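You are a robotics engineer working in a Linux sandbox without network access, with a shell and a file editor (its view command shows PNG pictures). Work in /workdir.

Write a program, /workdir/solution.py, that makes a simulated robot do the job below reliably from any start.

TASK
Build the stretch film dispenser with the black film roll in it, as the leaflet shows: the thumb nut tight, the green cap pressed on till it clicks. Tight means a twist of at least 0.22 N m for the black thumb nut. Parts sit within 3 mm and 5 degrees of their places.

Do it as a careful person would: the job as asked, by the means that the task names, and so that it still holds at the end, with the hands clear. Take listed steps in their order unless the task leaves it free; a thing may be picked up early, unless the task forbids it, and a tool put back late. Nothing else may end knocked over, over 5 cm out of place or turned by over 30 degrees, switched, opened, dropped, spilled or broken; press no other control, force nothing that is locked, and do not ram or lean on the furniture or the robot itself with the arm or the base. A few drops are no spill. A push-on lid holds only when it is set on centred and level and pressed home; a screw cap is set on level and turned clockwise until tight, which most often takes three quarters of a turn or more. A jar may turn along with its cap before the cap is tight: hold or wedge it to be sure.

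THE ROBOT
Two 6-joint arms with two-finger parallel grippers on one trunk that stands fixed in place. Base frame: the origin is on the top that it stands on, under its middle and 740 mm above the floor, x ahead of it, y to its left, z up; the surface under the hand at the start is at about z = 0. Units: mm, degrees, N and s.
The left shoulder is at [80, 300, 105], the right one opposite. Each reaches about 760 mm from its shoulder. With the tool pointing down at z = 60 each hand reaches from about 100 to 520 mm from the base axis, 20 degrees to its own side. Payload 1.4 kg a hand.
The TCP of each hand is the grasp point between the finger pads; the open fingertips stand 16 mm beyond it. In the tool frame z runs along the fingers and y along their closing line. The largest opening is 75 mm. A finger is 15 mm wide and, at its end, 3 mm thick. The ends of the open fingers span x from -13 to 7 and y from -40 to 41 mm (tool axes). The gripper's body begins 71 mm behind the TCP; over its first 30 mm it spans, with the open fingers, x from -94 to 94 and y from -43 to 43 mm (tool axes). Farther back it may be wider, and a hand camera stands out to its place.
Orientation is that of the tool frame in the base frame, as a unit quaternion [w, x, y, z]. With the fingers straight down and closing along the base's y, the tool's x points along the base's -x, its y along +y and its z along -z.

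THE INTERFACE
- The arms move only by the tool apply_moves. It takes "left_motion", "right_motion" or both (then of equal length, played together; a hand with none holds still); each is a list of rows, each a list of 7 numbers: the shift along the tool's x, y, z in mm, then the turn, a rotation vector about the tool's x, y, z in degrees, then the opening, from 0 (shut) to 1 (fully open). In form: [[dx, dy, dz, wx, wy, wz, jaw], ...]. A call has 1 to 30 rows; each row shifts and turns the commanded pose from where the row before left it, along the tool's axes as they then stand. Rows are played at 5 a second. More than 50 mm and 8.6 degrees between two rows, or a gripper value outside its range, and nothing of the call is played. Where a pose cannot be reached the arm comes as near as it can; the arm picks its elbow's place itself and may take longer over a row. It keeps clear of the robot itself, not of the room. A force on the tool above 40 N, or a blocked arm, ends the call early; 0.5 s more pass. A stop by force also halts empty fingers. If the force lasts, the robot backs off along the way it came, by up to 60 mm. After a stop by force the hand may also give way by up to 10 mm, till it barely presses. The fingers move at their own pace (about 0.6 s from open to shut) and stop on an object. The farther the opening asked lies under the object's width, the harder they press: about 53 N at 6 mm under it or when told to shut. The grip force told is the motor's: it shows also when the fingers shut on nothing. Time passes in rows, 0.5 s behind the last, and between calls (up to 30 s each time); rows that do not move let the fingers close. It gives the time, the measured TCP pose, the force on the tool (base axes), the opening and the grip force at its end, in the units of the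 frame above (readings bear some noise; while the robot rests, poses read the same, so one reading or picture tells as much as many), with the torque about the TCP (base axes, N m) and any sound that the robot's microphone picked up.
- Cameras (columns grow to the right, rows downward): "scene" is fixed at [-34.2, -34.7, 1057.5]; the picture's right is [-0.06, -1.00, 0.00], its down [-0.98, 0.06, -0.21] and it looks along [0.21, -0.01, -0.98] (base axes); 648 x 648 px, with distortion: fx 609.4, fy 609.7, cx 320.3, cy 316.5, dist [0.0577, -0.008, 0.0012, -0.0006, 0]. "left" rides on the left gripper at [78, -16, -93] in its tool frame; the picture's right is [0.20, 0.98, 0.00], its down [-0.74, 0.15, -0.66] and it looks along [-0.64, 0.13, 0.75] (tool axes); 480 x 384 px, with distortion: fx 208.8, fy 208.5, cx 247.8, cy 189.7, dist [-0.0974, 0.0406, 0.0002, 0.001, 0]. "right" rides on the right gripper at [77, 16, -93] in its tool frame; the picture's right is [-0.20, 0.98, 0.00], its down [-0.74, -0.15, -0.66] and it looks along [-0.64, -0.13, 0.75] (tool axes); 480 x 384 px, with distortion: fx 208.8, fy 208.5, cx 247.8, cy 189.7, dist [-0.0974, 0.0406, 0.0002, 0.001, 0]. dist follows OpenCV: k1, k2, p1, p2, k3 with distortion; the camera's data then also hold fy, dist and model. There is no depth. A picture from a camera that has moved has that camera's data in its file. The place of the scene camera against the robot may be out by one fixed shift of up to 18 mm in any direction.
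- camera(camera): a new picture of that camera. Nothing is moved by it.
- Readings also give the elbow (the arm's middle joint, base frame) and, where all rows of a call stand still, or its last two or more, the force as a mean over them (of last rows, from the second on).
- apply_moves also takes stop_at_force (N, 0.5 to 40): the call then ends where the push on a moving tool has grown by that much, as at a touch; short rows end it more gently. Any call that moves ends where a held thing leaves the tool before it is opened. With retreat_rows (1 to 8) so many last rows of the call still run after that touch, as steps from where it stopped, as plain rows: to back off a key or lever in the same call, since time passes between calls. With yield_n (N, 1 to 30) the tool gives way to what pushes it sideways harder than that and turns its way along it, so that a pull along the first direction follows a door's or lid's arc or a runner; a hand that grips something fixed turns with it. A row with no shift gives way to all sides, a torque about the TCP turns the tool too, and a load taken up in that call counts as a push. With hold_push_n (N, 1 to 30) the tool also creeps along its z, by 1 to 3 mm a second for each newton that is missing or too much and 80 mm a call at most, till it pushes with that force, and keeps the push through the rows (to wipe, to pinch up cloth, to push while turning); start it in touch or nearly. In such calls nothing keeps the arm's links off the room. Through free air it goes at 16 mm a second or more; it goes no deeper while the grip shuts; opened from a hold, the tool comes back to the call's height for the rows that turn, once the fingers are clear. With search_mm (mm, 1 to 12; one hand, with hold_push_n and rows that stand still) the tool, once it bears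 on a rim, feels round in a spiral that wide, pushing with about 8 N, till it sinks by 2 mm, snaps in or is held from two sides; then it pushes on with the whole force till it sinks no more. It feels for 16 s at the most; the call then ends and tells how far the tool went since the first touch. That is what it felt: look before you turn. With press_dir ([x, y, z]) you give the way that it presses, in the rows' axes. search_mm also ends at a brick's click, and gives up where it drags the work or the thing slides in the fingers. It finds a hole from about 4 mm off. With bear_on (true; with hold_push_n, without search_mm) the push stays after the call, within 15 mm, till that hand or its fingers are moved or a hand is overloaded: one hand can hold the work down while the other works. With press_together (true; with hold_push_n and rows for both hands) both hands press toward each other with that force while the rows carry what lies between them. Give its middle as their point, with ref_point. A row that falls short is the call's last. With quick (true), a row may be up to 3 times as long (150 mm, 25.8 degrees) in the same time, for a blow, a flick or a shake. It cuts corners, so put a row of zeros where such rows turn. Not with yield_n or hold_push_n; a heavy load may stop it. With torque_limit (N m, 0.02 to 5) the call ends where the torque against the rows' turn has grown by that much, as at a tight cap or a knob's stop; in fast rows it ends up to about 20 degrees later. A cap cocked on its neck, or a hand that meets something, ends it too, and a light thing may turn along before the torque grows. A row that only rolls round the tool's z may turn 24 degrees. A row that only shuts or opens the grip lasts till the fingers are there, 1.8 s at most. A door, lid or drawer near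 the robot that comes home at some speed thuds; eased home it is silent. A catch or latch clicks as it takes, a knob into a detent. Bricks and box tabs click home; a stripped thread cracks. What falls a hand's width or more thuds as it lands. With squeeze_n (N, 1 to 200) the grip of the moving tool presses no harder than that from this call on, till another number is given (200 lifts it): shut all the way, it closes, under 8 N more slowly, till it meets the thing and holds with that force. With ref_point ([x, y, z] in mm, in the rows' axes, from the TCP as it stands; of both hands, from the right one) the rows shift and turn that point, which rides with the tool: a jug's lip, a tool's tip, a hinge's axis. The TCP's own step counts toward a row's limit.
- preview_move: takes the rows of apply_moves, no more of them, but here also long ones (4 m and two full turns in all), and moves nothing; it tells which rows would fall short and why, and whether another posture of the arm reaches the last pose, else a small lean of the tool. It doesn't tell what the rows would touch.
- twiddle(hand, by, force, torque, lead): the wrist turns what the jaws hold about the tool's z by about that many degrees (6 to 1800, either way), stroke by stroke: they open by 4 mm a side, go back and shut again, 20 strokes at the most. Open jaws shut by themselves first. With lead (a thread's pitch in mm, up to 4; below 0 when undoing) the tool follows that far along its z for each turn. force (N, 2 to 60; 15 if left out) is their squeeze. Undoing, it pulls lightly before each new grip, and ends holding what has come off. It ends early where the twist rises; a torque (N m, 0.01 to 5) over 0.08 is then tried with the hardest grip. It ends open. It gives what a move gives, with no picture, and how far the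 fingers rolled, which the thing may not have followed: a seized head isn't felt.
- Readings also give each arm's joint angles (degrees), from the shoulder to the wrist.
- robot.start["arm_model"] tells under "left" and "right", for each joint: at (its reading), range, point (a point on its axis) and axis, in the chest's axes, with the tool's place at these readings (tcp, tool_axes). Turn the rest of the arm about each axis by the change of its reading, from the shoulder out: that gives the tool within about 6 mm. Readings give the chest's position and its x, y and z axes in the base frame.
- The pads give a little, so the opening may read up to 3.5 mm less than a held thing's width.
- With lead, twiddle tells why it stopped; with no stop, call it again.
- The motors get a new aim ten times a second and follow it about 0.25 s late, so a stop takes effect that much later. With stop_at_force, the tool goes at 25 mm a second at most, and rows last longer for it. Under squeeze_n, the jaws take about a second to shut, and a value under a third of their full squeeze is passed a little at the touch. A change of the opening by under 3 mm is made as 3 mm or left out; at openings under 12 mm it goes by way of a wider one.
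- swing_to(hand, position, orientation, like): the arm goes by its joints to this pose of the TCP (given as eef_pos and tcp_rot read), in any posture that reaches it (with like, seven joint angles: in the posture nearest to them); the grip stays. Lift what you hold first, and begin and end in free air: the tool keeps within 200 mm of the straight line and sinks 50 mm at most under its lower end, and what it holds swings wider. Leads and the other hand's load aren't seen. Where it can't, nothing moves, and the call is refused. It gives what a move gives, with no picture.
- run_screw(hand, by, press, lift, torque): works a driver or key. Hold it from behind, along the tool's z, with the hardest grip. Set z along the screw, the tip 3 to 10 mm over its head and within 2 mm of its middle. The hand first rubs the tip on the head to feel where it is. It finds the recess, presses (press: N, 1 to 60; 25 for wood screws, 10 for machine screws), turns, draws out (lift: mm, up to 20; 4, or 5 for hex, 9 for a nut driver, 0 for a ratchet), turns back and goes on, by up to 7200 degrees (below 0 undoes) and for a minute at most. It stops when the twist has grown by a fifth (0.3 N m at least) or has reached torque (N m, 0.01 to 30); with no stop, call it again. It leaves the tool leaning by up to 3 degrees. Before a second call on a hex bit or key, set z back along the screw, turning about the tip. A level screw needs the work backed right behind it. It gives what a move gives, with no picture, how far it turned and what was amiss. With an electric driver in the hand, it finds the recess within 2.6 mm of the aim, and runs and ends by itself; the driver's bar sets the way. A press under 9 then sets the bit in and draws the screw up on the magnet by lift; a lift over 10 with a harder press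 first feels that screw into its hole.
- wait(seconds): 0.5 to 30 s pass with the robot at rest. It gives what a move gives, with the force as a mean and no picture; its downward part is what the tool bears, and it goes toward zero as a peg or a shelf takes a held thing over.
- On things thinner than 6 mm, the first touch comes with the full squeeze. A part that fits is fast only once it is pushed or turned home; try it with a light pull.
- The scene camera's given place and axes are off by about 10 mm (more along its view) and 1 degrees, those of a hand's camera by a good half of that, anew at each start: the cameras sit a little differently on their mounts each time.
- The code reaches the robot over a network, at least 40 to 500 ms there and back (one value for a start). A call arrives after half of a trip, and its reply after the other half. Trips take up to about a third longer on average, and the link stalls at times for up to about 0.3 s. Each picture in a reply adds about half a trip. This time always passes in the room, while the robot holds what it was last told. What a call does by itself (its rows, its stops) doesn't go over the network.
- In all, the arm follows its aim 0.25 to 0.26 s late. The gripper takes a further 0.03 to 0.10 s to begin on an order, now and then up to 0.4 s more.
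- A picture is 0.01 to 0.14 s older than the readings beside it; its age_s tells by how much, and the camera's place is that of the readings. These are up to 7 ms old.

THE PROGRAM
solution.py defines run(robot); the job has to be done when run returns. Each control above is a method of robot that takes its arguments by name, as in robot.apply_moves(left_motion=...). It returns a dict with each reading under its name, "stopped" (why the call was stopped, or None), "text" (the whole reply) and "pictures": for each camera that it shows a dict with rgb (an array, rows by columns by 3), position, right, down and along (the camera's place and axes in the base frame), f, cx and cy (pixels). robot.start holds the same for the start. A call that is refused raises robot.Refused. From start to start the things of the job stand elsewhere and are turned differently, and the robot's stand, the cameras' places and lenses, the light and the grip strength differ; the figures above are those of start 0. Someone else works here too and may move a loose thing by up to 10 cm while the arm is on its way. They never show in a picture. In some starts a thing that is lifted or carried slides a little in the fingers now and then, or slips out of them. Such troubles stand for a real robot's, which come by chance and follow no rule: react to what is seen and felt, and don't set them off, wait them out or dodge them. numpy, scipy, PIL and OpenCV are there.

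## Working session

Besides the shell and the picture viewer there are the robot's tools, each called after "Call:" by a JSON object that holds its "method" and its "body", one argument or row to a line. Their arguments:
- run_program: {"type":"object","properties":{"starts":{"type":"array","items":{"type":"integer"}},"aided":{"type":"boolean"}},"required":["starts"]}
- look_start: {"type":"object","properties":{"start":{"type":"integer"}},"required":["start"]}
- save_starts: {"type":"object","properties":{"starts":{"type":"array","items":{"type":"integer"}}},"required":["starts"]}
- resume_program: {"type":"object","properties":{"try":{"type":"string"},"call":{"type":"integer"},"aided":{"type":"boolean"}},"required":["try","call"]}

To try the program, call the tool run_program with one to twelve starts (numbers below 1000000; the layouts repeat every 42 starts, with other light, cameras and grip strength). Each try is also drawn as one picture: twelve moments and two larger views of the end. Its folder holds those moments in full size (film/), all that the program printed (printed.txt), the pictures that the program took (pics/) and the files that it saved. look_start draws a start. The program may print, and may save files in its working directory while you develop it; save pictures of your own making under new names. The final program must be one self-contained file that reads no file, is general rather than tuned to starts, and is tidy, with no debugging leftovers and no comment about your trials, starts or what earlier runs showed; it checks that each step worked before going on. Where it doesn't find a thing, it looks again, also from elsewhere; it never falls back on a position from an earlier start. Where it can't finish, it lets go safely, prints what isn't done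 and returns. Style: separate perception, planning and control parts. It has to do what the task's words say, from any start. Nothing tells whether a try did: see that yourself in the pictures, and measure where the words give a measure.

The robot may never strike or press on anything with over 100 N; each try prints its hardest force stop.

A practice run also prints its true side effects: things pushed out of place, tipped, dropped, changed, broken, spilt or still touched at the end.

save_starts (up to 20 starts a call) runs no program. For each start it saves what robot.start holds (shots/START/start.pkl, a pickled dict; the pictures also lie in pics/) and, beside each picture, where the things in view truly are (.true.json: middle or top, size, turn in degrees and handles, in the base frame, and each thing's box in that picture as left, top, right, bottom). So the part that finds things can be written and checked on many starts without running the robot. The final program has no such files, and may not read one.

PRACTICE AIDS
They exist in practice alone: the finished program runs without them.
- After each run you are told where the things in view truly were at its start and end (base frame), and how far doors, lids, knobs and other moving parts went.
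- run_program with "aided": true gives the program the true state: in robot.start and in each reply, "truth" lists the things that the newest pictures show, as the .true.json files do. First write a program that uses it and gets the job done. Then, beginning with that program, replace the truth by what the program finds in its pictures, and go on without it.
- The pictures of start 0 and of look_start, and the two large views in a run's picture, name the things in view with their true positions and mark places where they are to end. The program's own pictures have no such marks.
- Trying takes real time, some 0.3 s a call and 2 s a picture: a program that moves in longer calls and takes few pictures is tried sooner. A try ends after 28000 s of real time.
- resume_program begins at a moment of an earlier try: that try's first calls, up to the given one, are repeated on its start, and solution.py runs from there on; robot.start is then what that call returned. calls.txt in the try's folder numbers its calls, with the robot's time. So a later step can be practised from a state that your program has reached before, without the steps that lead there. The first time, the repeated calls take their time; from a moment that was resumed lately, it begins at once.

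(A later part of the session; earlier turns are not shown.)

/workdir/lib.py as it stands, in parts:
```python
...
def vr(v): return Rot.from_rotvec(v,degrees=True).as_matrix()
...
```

Call:
{"method": "run_program", "body": {
  "starts": [0]
}}

```text
start 0: the program ran to its end; ended at 112 s after 157 calls; force stops 0; side effects: none; picture: runs/005_start0/film.png
truly, at the start (base frame, mm): cork brake disc middle [169.0, -22.0, 5.0], turned 90.0 degrees; yellow core plug middle [457.0, 14.0, 14.0], turned 161.0 degrees; black film roll middle [224.0, 171.0, 53.0], turned 63.0 degrees; red core plug middle [495.0, -272.0, 18.0], turned -116.0 degrees; white guide roller middle [388.0, -245.0, 69.0], turned -90.0 degrees; bridge bar middle [334.0, -193.0, 23.0], turned -91.0 degrees; brass collar middle [68.0, -56.0, 6.0], turned 101.0 degrees; black thumb nut middle [195.0, 4.0, 11.0], turned -48.0 degrees; green end cap middle [389.0, 57.0, 9.0], turned 179.0 degrees; amber shade middle [395.0, 290.0, 43.0], turned 90.0 degrees; amber shade middle [445.0, 370.0, 43.0], turned 90.0 degrees; amber shade middle [345.0, 370.0, 43.0], turned 90.0 degrees; silver knob middle [280.0, 300.0, 9.0], turned 90.0 degrees; silver knob middle [260.0, 370.0, 9.0], turned 90.0 degrees; brass sleeve middle [435.0, 485.0, 15.0], turned 90.0 degrees; brass sleeve middle [435.0, 570.0, 15.0], turned 90.0 degrees
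truly, at the end (base frame, mm): cork brake disc middle [169.0, -22.0, 5.0], turned 90.0 degrees; yellow core plug middle [457.0, 14.0, 14.0], turned 161.0 degrees; black film roll middle [224.0, 171.0, 53.0], turned 63.0 degrees; red core plug middle [495.0, -272.0, 18.0], turned -116.0 degrees; white guide roller middle [388.0, -245.0, 69.0], turned -90.0 degrees; bridge bar middle [334.0, -193.0, 23.0], turned -91.0 degrees; brass collar middle [68.0, -56.0, 6.0], turned 101.0 degrees; black thumb nut middle [195.0, 4.0, 11.0], turned -48.0 degrees; green end cap middle [389.0, 57.0, 9.0], turned 179.0 degrees; dispenser base middle [305.0, 15.0, 98.0], turned -90.0 degrees; silver knob middle [280.0, 300.0, 9.0], turned 90.0 degrees; amber shade middle [395.0, 290.0, 43.0], turned 90.0 degrees; silver knob middle [260.0, 370.0, 9.0], turned 90.0 degrees; amber shade middle [345.0, 370.0, 43.0], turned 90.0 degrees; amber shade middle [445.0, 370.0, 43.0], turned 90.0 degrees
 [-0.   0.  -0.1] [ 1.1 -1.   2.2] fk [ 0.2 -0.1  0.2]
left 0 300 38 0 err [ 1.3  1.2 -0.9] [-0.3 -0.2  0.1] -> [ 0.2 -1.3  1.4] [-0.1  0.  -0. ] [-3.3  3.6 -6.5] fk [0.2 0.4 0.2]
left 0 235 30 35 err [-0.3 -0.4  3.8] [-0.6 -0.5 -0.2] -> [-0.8  1.  -1.7] [0.4 0.3 0.3] [-0.5  0.1  0.3] fk [-0.   0.2 -0.3]
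left 0 235 30 -35 err [-0.6  0.3 -1.2] [ 0.2 -0.2  0.5] -> [0.2 0.1 0.4] [ 0.2 -0.  -0.3] [ 1.3 -2.5  1.8] fk [-0.   0.2 -0.3]
left 100 240 22 0 err [ 1.2 -1.8  0.3] [-0.5  0.3 -0.3] -> [-0.2  0.7 -1. ] [-0.   0.1 -0. ] [ 2.  -1.   2.6] fk [ 0.2  0.3 -0.1]
56.0
38.0
19.0
0.0
right 100 240 22 0 err [-0.5  0.9  1.4] [ 0.3 -0.2  0.4] -> [-0.3  0.5  0. ] [-0.  -0.1 -0. ] [1.4 0.6 0.8] fk [0.4 0.2 0.2]
right 100 200 12 0 err [1.  1.2 0.6] [ 0.4 -0.4  0.1] -> [ 0.9 -0.6 -1.5] [-0.2  0.2  0.1] [-0.1  0.7 -0.5] fk [-0.1  0.2  0.2]
right 100 160 5 0 err [-1.8 -2.   0.9] [-0.2  0.2 -0.1] -> [-1.5 -2.  -1.2] [-0.5  0.5 -0.3] [-1.3 -0.5  0.2] fk [0.3 0.1 0.1]
right 60 170 15 0 err [ 1.3  0.3 -1.6] [-0.3  0.3 -0. ] -> [ 1.7  1.1 -0.6] [-0.  0.  0.] [0.9 1.4 0.1] fk [ 0.3  0.1 -0.3]
right 100 170 30 0 err [-0.   1.2  1.5] [ 0.1 -0.2 -0.2] -> [-0.9 -1.3 -0.7] [0.2 0.1 0.3] [0.5 1.4 1.4] fk [ 0.2  0.1 -0. ]
right 100 230 30 25 err [-0.4  1.6 -2.2] [ 0.3 -0.6 -0.2] -> [-0.1 -0.6  0.4] [-0.2 -0.2  0. ] [-4.4 -1.  -4.3] fk [ 0.   0.3 -0.3]
right 100 230 30 -25 err [ 0.9 -1.   2.1] [0.2 0.3 0.4] -> [-0.1  0.1  1.7] [ 0.1 -0.2 -0. ] [1.3 1.5 3.4] fk [ 0.4 -0.1 -0.4]
right 50 240 25 0 err [-0.1  0.  -1.9] [-0.1 -0.2 -0.3] -> [-0.  -0.1 -0.2] [-0.   0.1 -0.1] [-1.2 -1.3 -2.7] fk [-0.1  0.  -0.2]
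right 0 240 25 0 err [-0.5 -0.7  0. ] [-0.   0.1 -0.1] -> [0.1 0.3 0.4] [-0. -0. -0.] [-1.1 -1.4 -1.5] fk [0.6 0.1 0.1]
right 0 222 20 0 err [0.6 0.9 1.1] [ 0.5 -0.2  0.3] -> [ 0.4  0.4 -0.5] [-0.1  0.1  0.4] [-1.3 -2.  -1.8] fk [0.1 0.2 0.1]
right 0 222 35 0 err [-0.2  0.3 -2.4] [-0.7  0.6 -0.2] -> [ 0.1 -1.2 -0.2] [-0.1  0.2 -0.3] [-2.1 -1.5 -2.1] fk [ 0.3 -0.1 -0. ]
right 0 300 38 0 err [-1.8 -1.3  1.4] [ 0.6 -0.5  0.2] -> [0.6 0.6 0.8] [ 0.  -0.1  0.1] [-3.3 -4.1 -7.3] fk [ 0.   0.3 -0.6]
right 0 235 30 35 err [-1.3 -0.8  2.7] [ 0.4 -0.5 -0.3] -> [ 0.1  0.6 -3.3] [-0.7  0.5 -0. ] [-1.7 -1.3 -2.6] fk [-0.2 -0.1  0.1]
right 0 235 30 -35 err [ 1.2  0.3 -0.4] [0.4 0.2 0.5] -> [0.5 0.1 1.2] [ 0.  -0.3 -0.3] [-2.6 -5.  -4.4] fk [ 0.4  0.1 -0.3]
right 100 240 22 0 err [-0.6  1.   1. ] [-0.1  0.  -0.1] -> [-0.3 -0.7 -1.5] [-0.5  0.4 -0.2] [1.1 0.8 1.5] fk [ 0.3 -0.1 -0.4]
56.0
38.0
19.0
0.0
```

```bash
cd /workdir; cat > mont.py <<'E'
import sys,pickle,glob,numpy as np,cv2
def load(f):
    if f.endswith('pkl'): return pickle.load(open(f,'rb'))['pic']['rgb'][:,:,::-1].copy()
    return cv2.imread(f)
def mont(ims,names,cols,scale,out,gamma=1):
    T=[]
    for im,n in zip(ims,names):
        if gamma!=1: im=(255*(im/255.)**gamma).astype(np.uint8)
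        im=cv2.resize(im,None,fx=scale,fy=scale,interpolation=cv2.INTER_CUBIC if scale>1 else cv2.INTER_AREA)
        cv2.putText(im,n,(4,14),0,.5,(0,255,255),1); T.append(im)
    h=max(t.shape[0] for t in T); w=max(t.shape[1] for t in T); rows=(len(T)+cols-1)//cols
    W=np.zeros((rows*h,cols*w,3),np.uint8)
    for i,t in enumerate(T): W[i//cols*h:i//cols*h+t.shape[0],i%cols*w:i%cols*w+t.shape[1]]=t
    cv2.imwrite(out,W)
if __name__=='__main__':
    cols=int(sys.argv[1]); scale=float(sys.argv[2]); fs=sys.argv[3:]
    mont([load(f) for f in fs],[f.split('/')[-1][:-4] for f in fs],cols,scale,'v/m.png',.8)
E
python3 mont.py 4 1 runs/005_start0/d/l*_b*.pkl runs/005_start0/d/l*jaw0.pkl; ls runs/005_start0/d | tr '\n' ' '
```

```text
l000_up.pkl l001_b100_240_22_0.pkl l002_sc.pkl l003_b100_200_12_0.pkl l004_sc.pkl l005_b100_160_5_0.pkl l006_sc.pkl l007_b60_170_15_0.pkl l008_sc.pkl l009_b100_170_30_0.pkl l010_sc.pkl l011_b100_230_30_25.pkl l012_sc.pkl l013_b100_230_30_-25.pkl l014_sc.pkl l015_b50_240_25_0.pkl l016_sc.pkl l017_b0_240_25_0.pkl l018_sc.pkl l019_oth.pkl l020_b0_222_20_0.pkl l021_sc.pkl l022_oth.pkl l023_b0_222_35_0.pkl l024_sc.pkl l025_oth.pkl l026_b0_300_38_0.pkl l027_sc.pkl l028_oth.pkl l029_b0_235_30_35.pkl l030_sc.pkl l031_oth.pkl l032_b0_235_30_-35.pkl l033_sc.pkl l034_oth.pkl l035_b100_240_22_0.pkl l036_sc.pkl l037_jaw0.75.pkl l038_jaw0.5.pkl l039_jaw0.25.pkl l040_jaw0.pkl r000_up.pkl r001_b100_240_22_0.pkl r002_sc.pkl r003_b100_200_12_0.pkl r004_sc.pkl r005_b100_160_5_0.pkl r006_sc.pkl r007_b60_170_15_0.pkl r008_sc.pkl r009_b100_170_30_0.pkl r010_sc.pkl r011_b100_230_30_25.pkl r012_sc.pkl r013_b100_230_30_-25.pkl r014_sc.pkl r015_b50_240_25_0.pkl r016_sc.pkl r017_b0_240_25_0.pkl r018_sc.pkl r019_oth.pkl r020_b0_222_20_0.pkl r021_sc.pkl r022_oth.pkl r023_b0_222_35_0.pkl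 r024_sc.pkl r025_oth.pkl r026_b0_300_38_0.pkl r027_sc.pkl r028_oth.pkl r029_b0_235_30_35.pkl r030_sc.pkl r031_oth.pkl r032_b0_235_30_-35.pkl r033_sc.pkl r034_oth.pkl r035_b100_240_22_0.pkl r036_sc.pkl r037_jaw0.75.pkl r038_jaw0.5.pkl r039_jaw0.25.pkl r040_jaw0.pkl 
```

View /workdir/v/m.png

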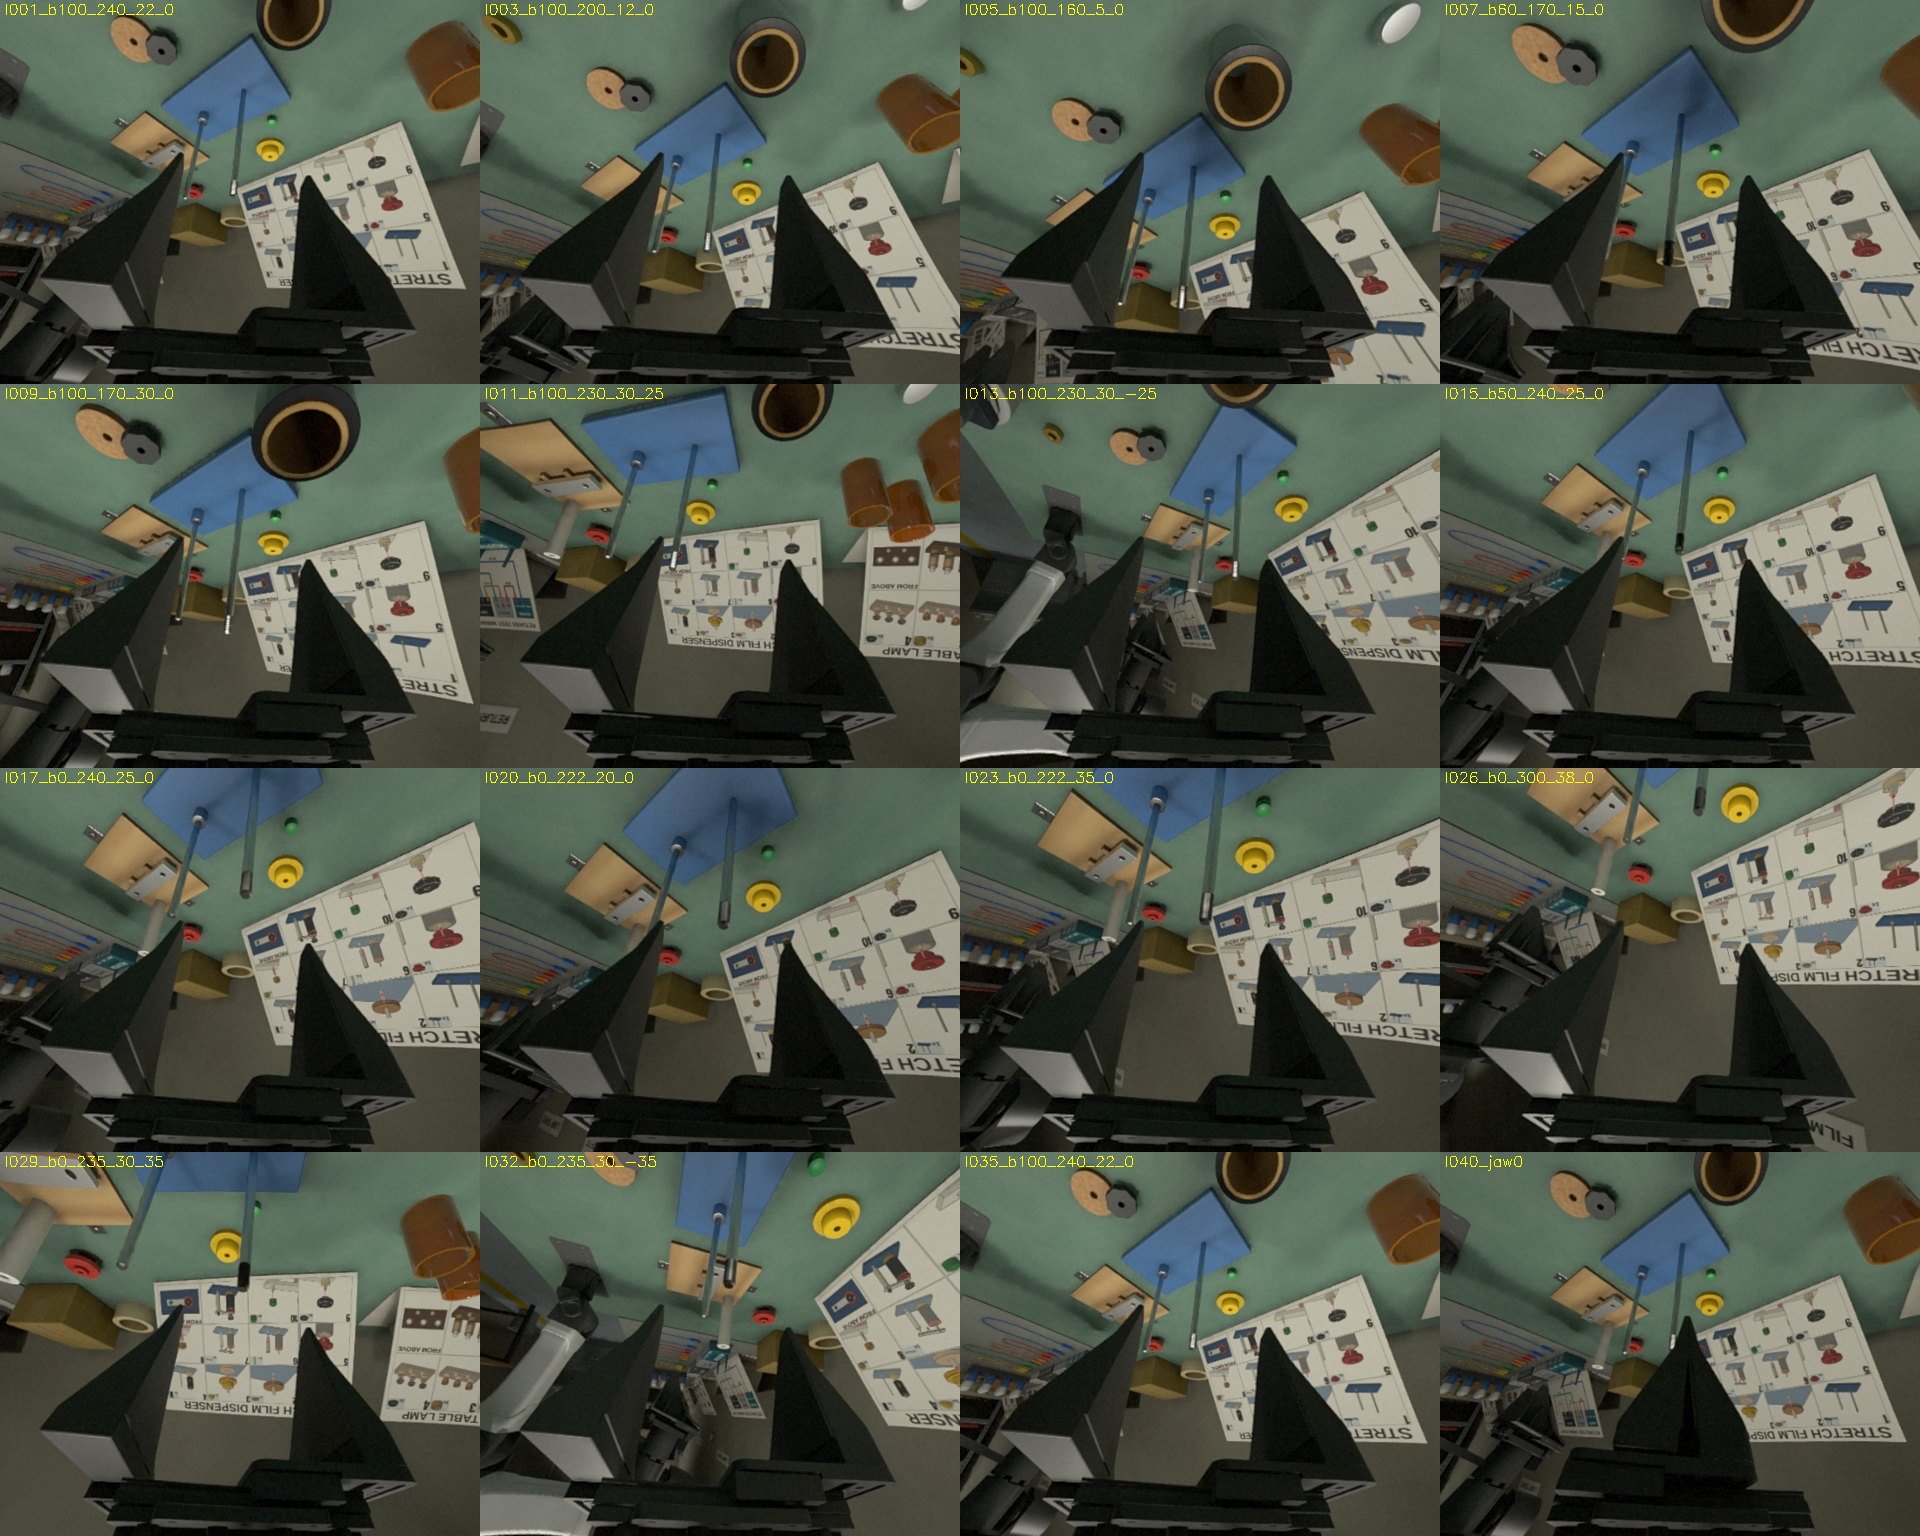

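```bash
cd /workdir; python3 - <<'E'
from mont import *
fs=['runs/005_start0/d/'+x for x in ['r019_oth.pkl','r022_oth.pkl','r025_oth.pkl','r034_oth.pkl']]
ims=[load(f)[::-1,::-1].copy() for f in fs]
fs2=['runs/005_start0/d/'+x for x in ['l021_sc.pkl','r030_sc.pkl']]
ims+=[cv2.resize(load(f)[90:330,170:470],(480,384),interpolation=cv2.INTER_CUBIC) for f in fs2]
mont(ims,[f[-12:] for f in fs+fs2],2,1.6,'v/m.png',.6)
E
```

```text
(no output)
```

View /workdir/v/m.png

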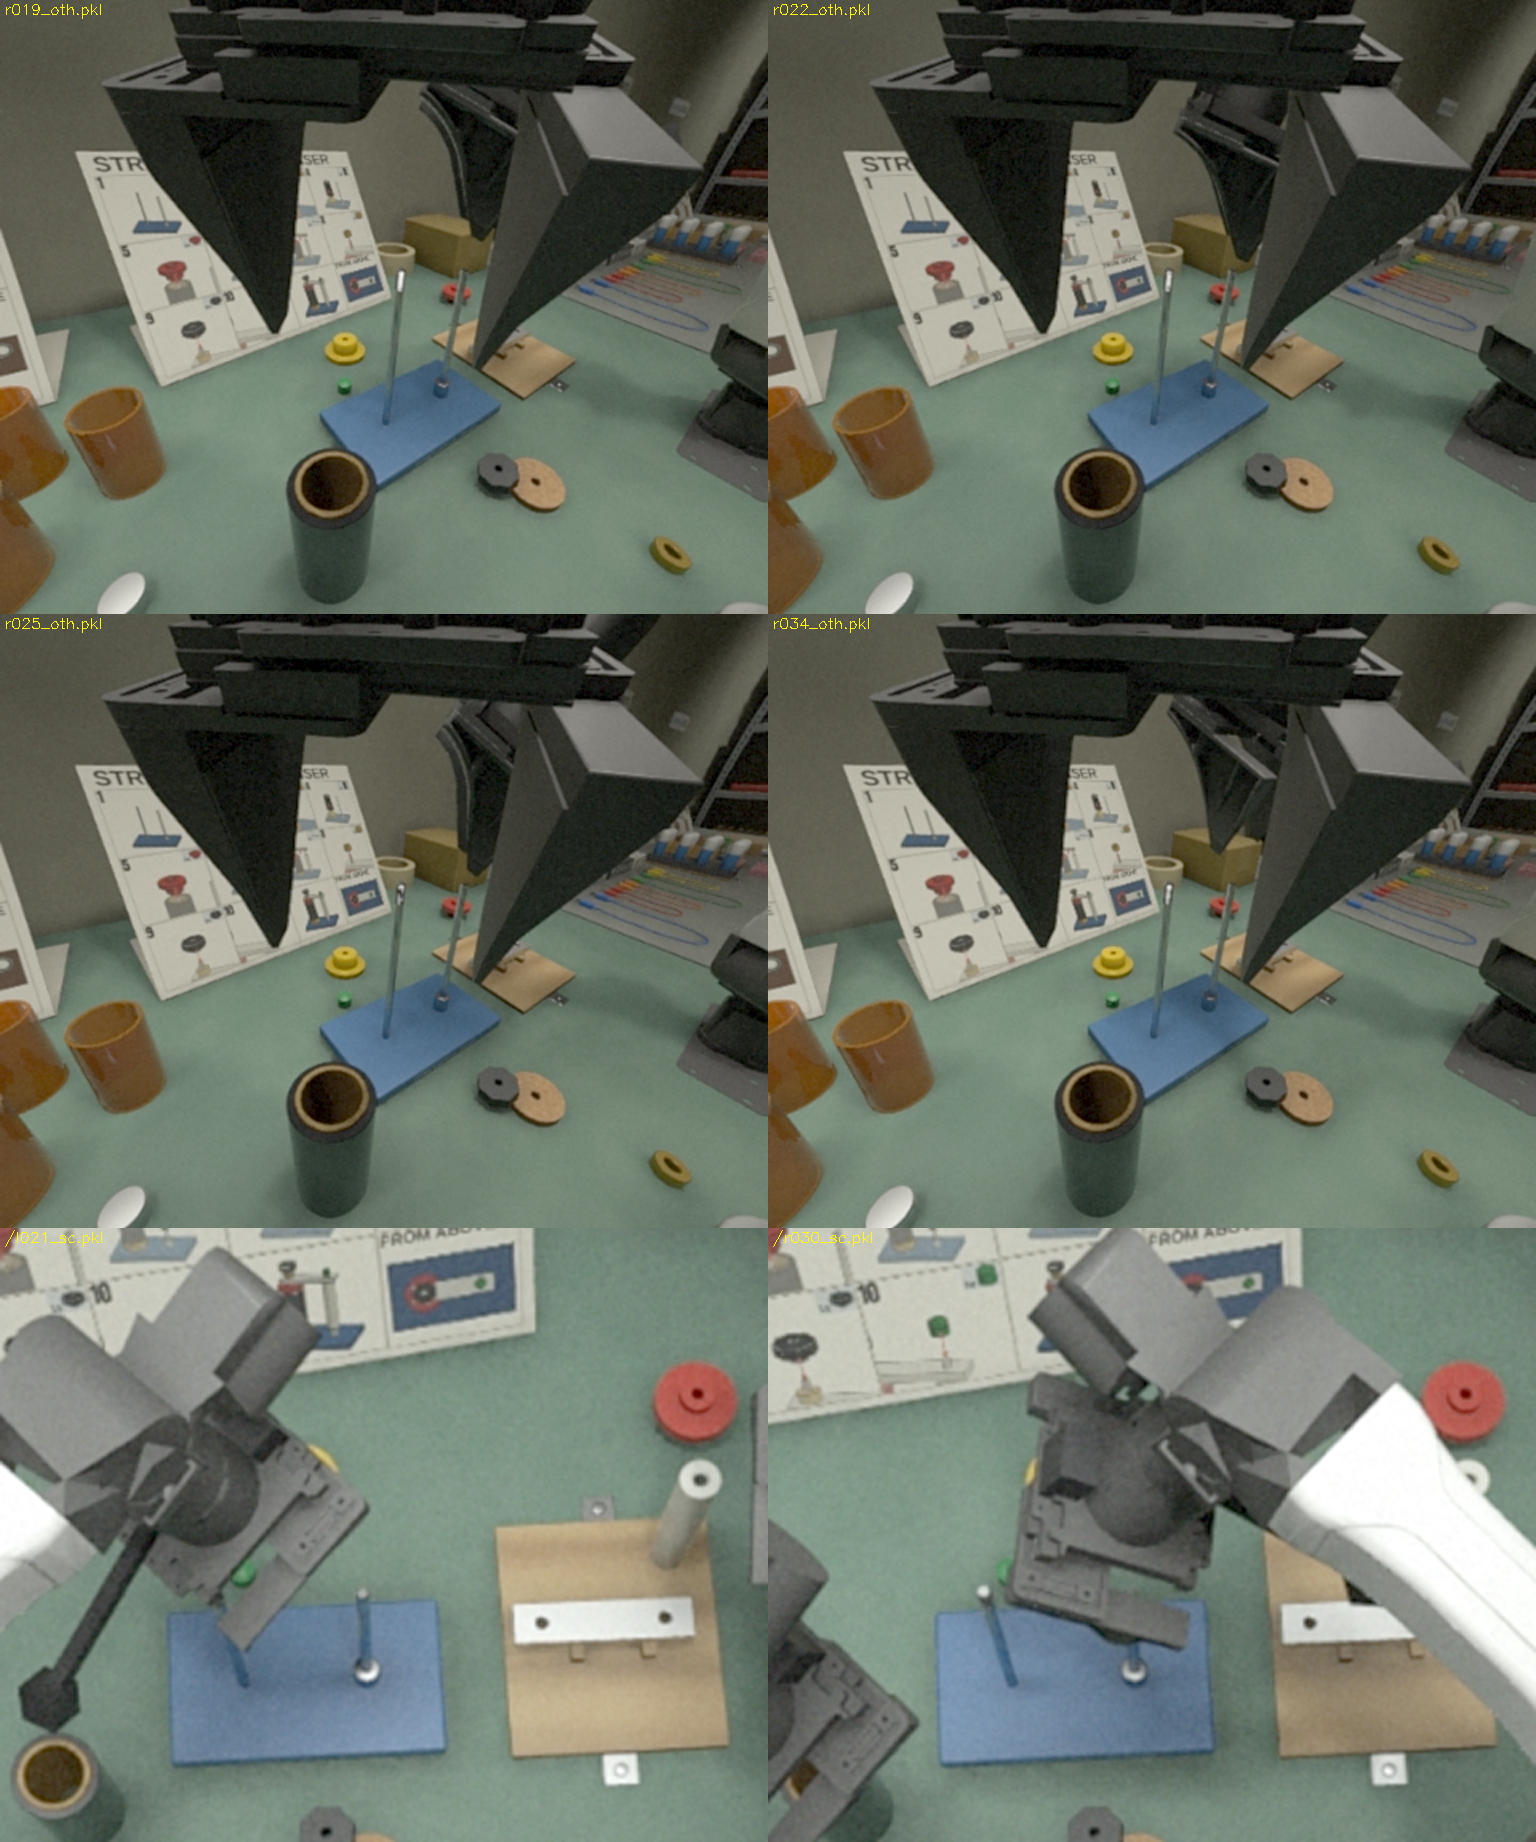

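```bash
cd /workdir; python3 - <<'E'
from mont import *
d='runs/005_start0/d/'
fs=[(d+'l020_b0_222_20_0.pkl',(130,0)),(d+'l023_b0_222_35_0.pkl',(130,0)),(d+'r020_b0_222_20_0.pkl',(170,0)),(d+'r007_b60_170_15_0.pkl',(170,40))]
ims=[load(f)[y:y+200,x:x+200][::-1,::-1].copy() for f,(x,y) in fs]
mont(ims,[f[-22:] for f,_ in fs],2,4,'v/m.png',.8)
E
```

```text
(no output)
```

View /workdir/v/m.png

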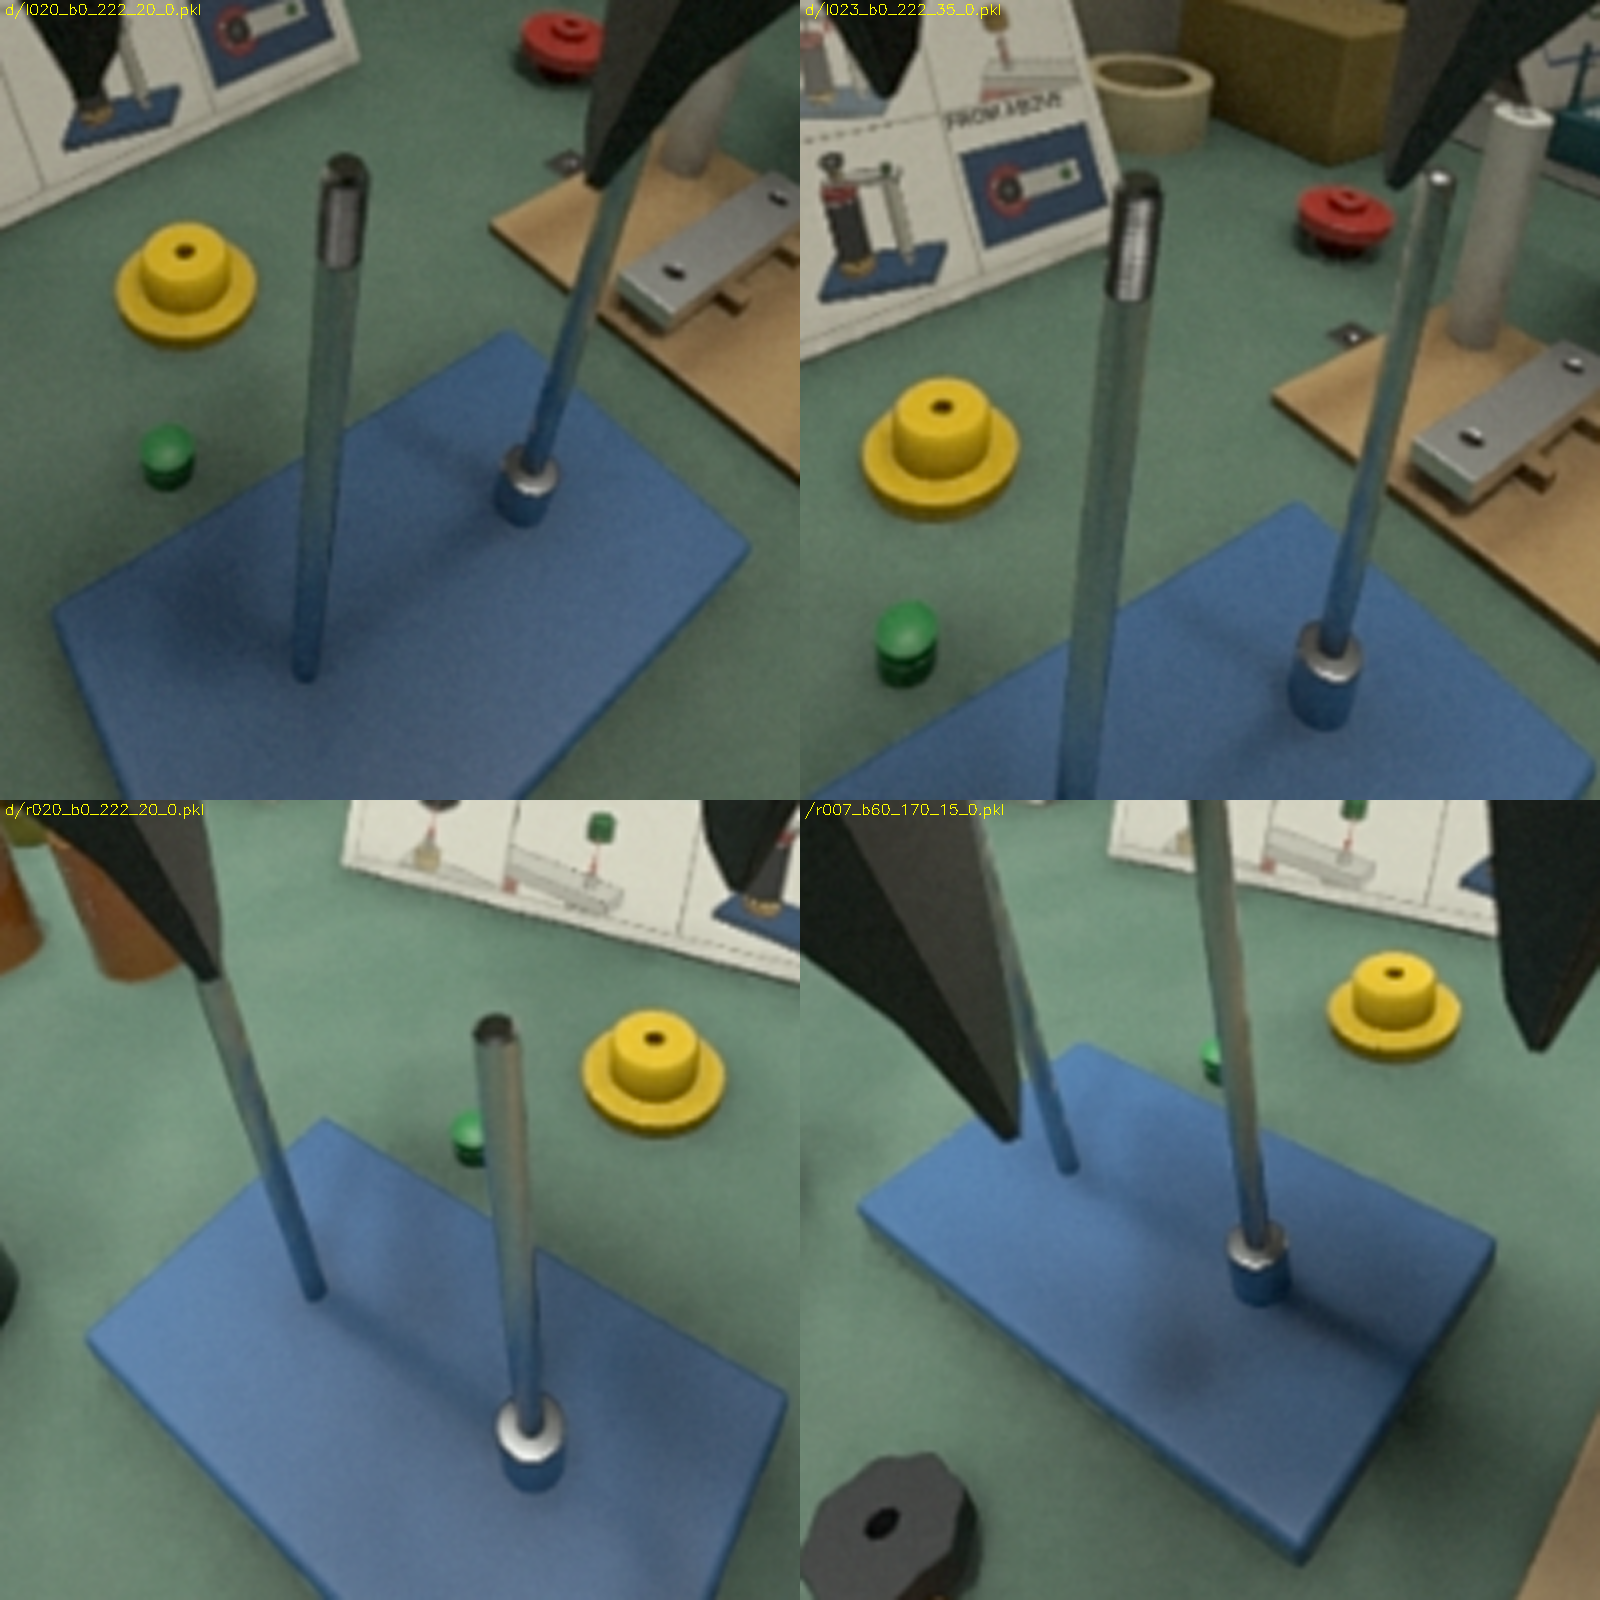

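```bash
cd /workdir; cat > vis.py <<'E'
import numpy as np, cv2
from lib import vr, rv
class View:
    def __init__(s,pic):
        s.rgb=pic['rgb']; s.h,s.w=s.rgb.shape[:2]
        s.f=np.array([pic['f'],pic.get('fy',pic['f'])]); s.c=np.array([pic['cx'],pic['cy']]); s.k=np.array(pic.get('dist',np.zeros(5)),float)
        u,_,vt=np.linalg.svd(np.column_stack([pic['right'],pic['down'],pic['along']])); s.R=u@vt; s.t=np.array(pic['position'],float)
        s.img=np.sqrt(s.rgb.astype(np.float32)+4)
    def project(s,P,R=None,t=None):
        R=s.R if R is None else R; t=s.t if t is None else t
        C=(np.asarray(P,float)-t)@R; z=np.maximum(C[...,2],1e-3); x=np.clip(C[...,0]/z,-2,2); y=np.clip(C[...,1]/z,-2,2)
        k1,k2,p1,p2,k3=s.k; r2=x*x+y*y; g=1+r2*(k1+r2*(k2+r2*k3))
        return np.stack([x*g+2*p1*x*y+p2*(r2+2*x*x),y*g+p1*(r2+2*y*y)+2*p2*x*y],-1)*s.f+s.c
    def rays(s,px):
        K=np.array([[s.f[0],0,s.c[0]],[0,s.f[1],s.c[1]],[0,0,1]])
        n=cv2.undistortPointsIter(np.asarray(px,float).reshape(-1,1,2),K,s.k,None,None,(3,30,1e-9)).reshape(-1,2)
        return np.c_[n,np.ones(len(n))]@s.R.T
    def onplane(s,px,z):
        d=s.rays(px); return s.t+d*((z-s.t[2])/d[:,2])[:,None]
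E
cat > t2.py <<'E'
from lib import *; from vis import *
from scipy.optimize import least_squares
st=pickle.load(open('shots/2/start.pkl','rb')); v=View(st['pictures']['scene'])
px=lambda *a:(np.array(a,float)+.5)/4-.5+[120,130]
U=px((372,1017),(622,1203),(1053,878),(803,728),(622,1235),(619,1012),(603,530),(818,875),(818,825),(824,448),(783,608),(1160,835),(1432,636),(1086,203),(1030,629),(1188,520))
def model(x):
    h,y1,y2,z2,z3,bx0,bx1,by0,by1,hp=x
    return np.array([(360,10,h),(250,10,h),(250,-180,h),(360,-180,h),(250,10,0),(305,y1,h),(305,y1,196),(305,y2,h),(305,y2,z2),(305,y2,z3),(bx1,by1,8),(bx0,by1,8),(bx0,by0,8),(388,-345,131),(330,-300+hp,28),(330,-300-hp,28)])
def res(x): return (v.project(model(x[6:]),vr(x[:3])@v.R,v.t+x[3:6])-U).ravel()
r=least_squares(res,np.r_[np.zeros(6),14,-43,-127,32,178,250,410,-380,-220,42]); print(r.x.round(1),np.abs(r.fun).max())
E
python3 t2.py
```

```text
[ 3.000e-01  8.000e-01  2.000e-01 -2.600e+00 -1.800e+00  1.660e+01
  1.310e+01 -4.250e+01 -1.285e+02  3.520e+01  1.792e+02  2.427e+02
  4.146e+02 -3.728e+02 -2.245e+02  4.300e+01] 1.2103404215296223
```

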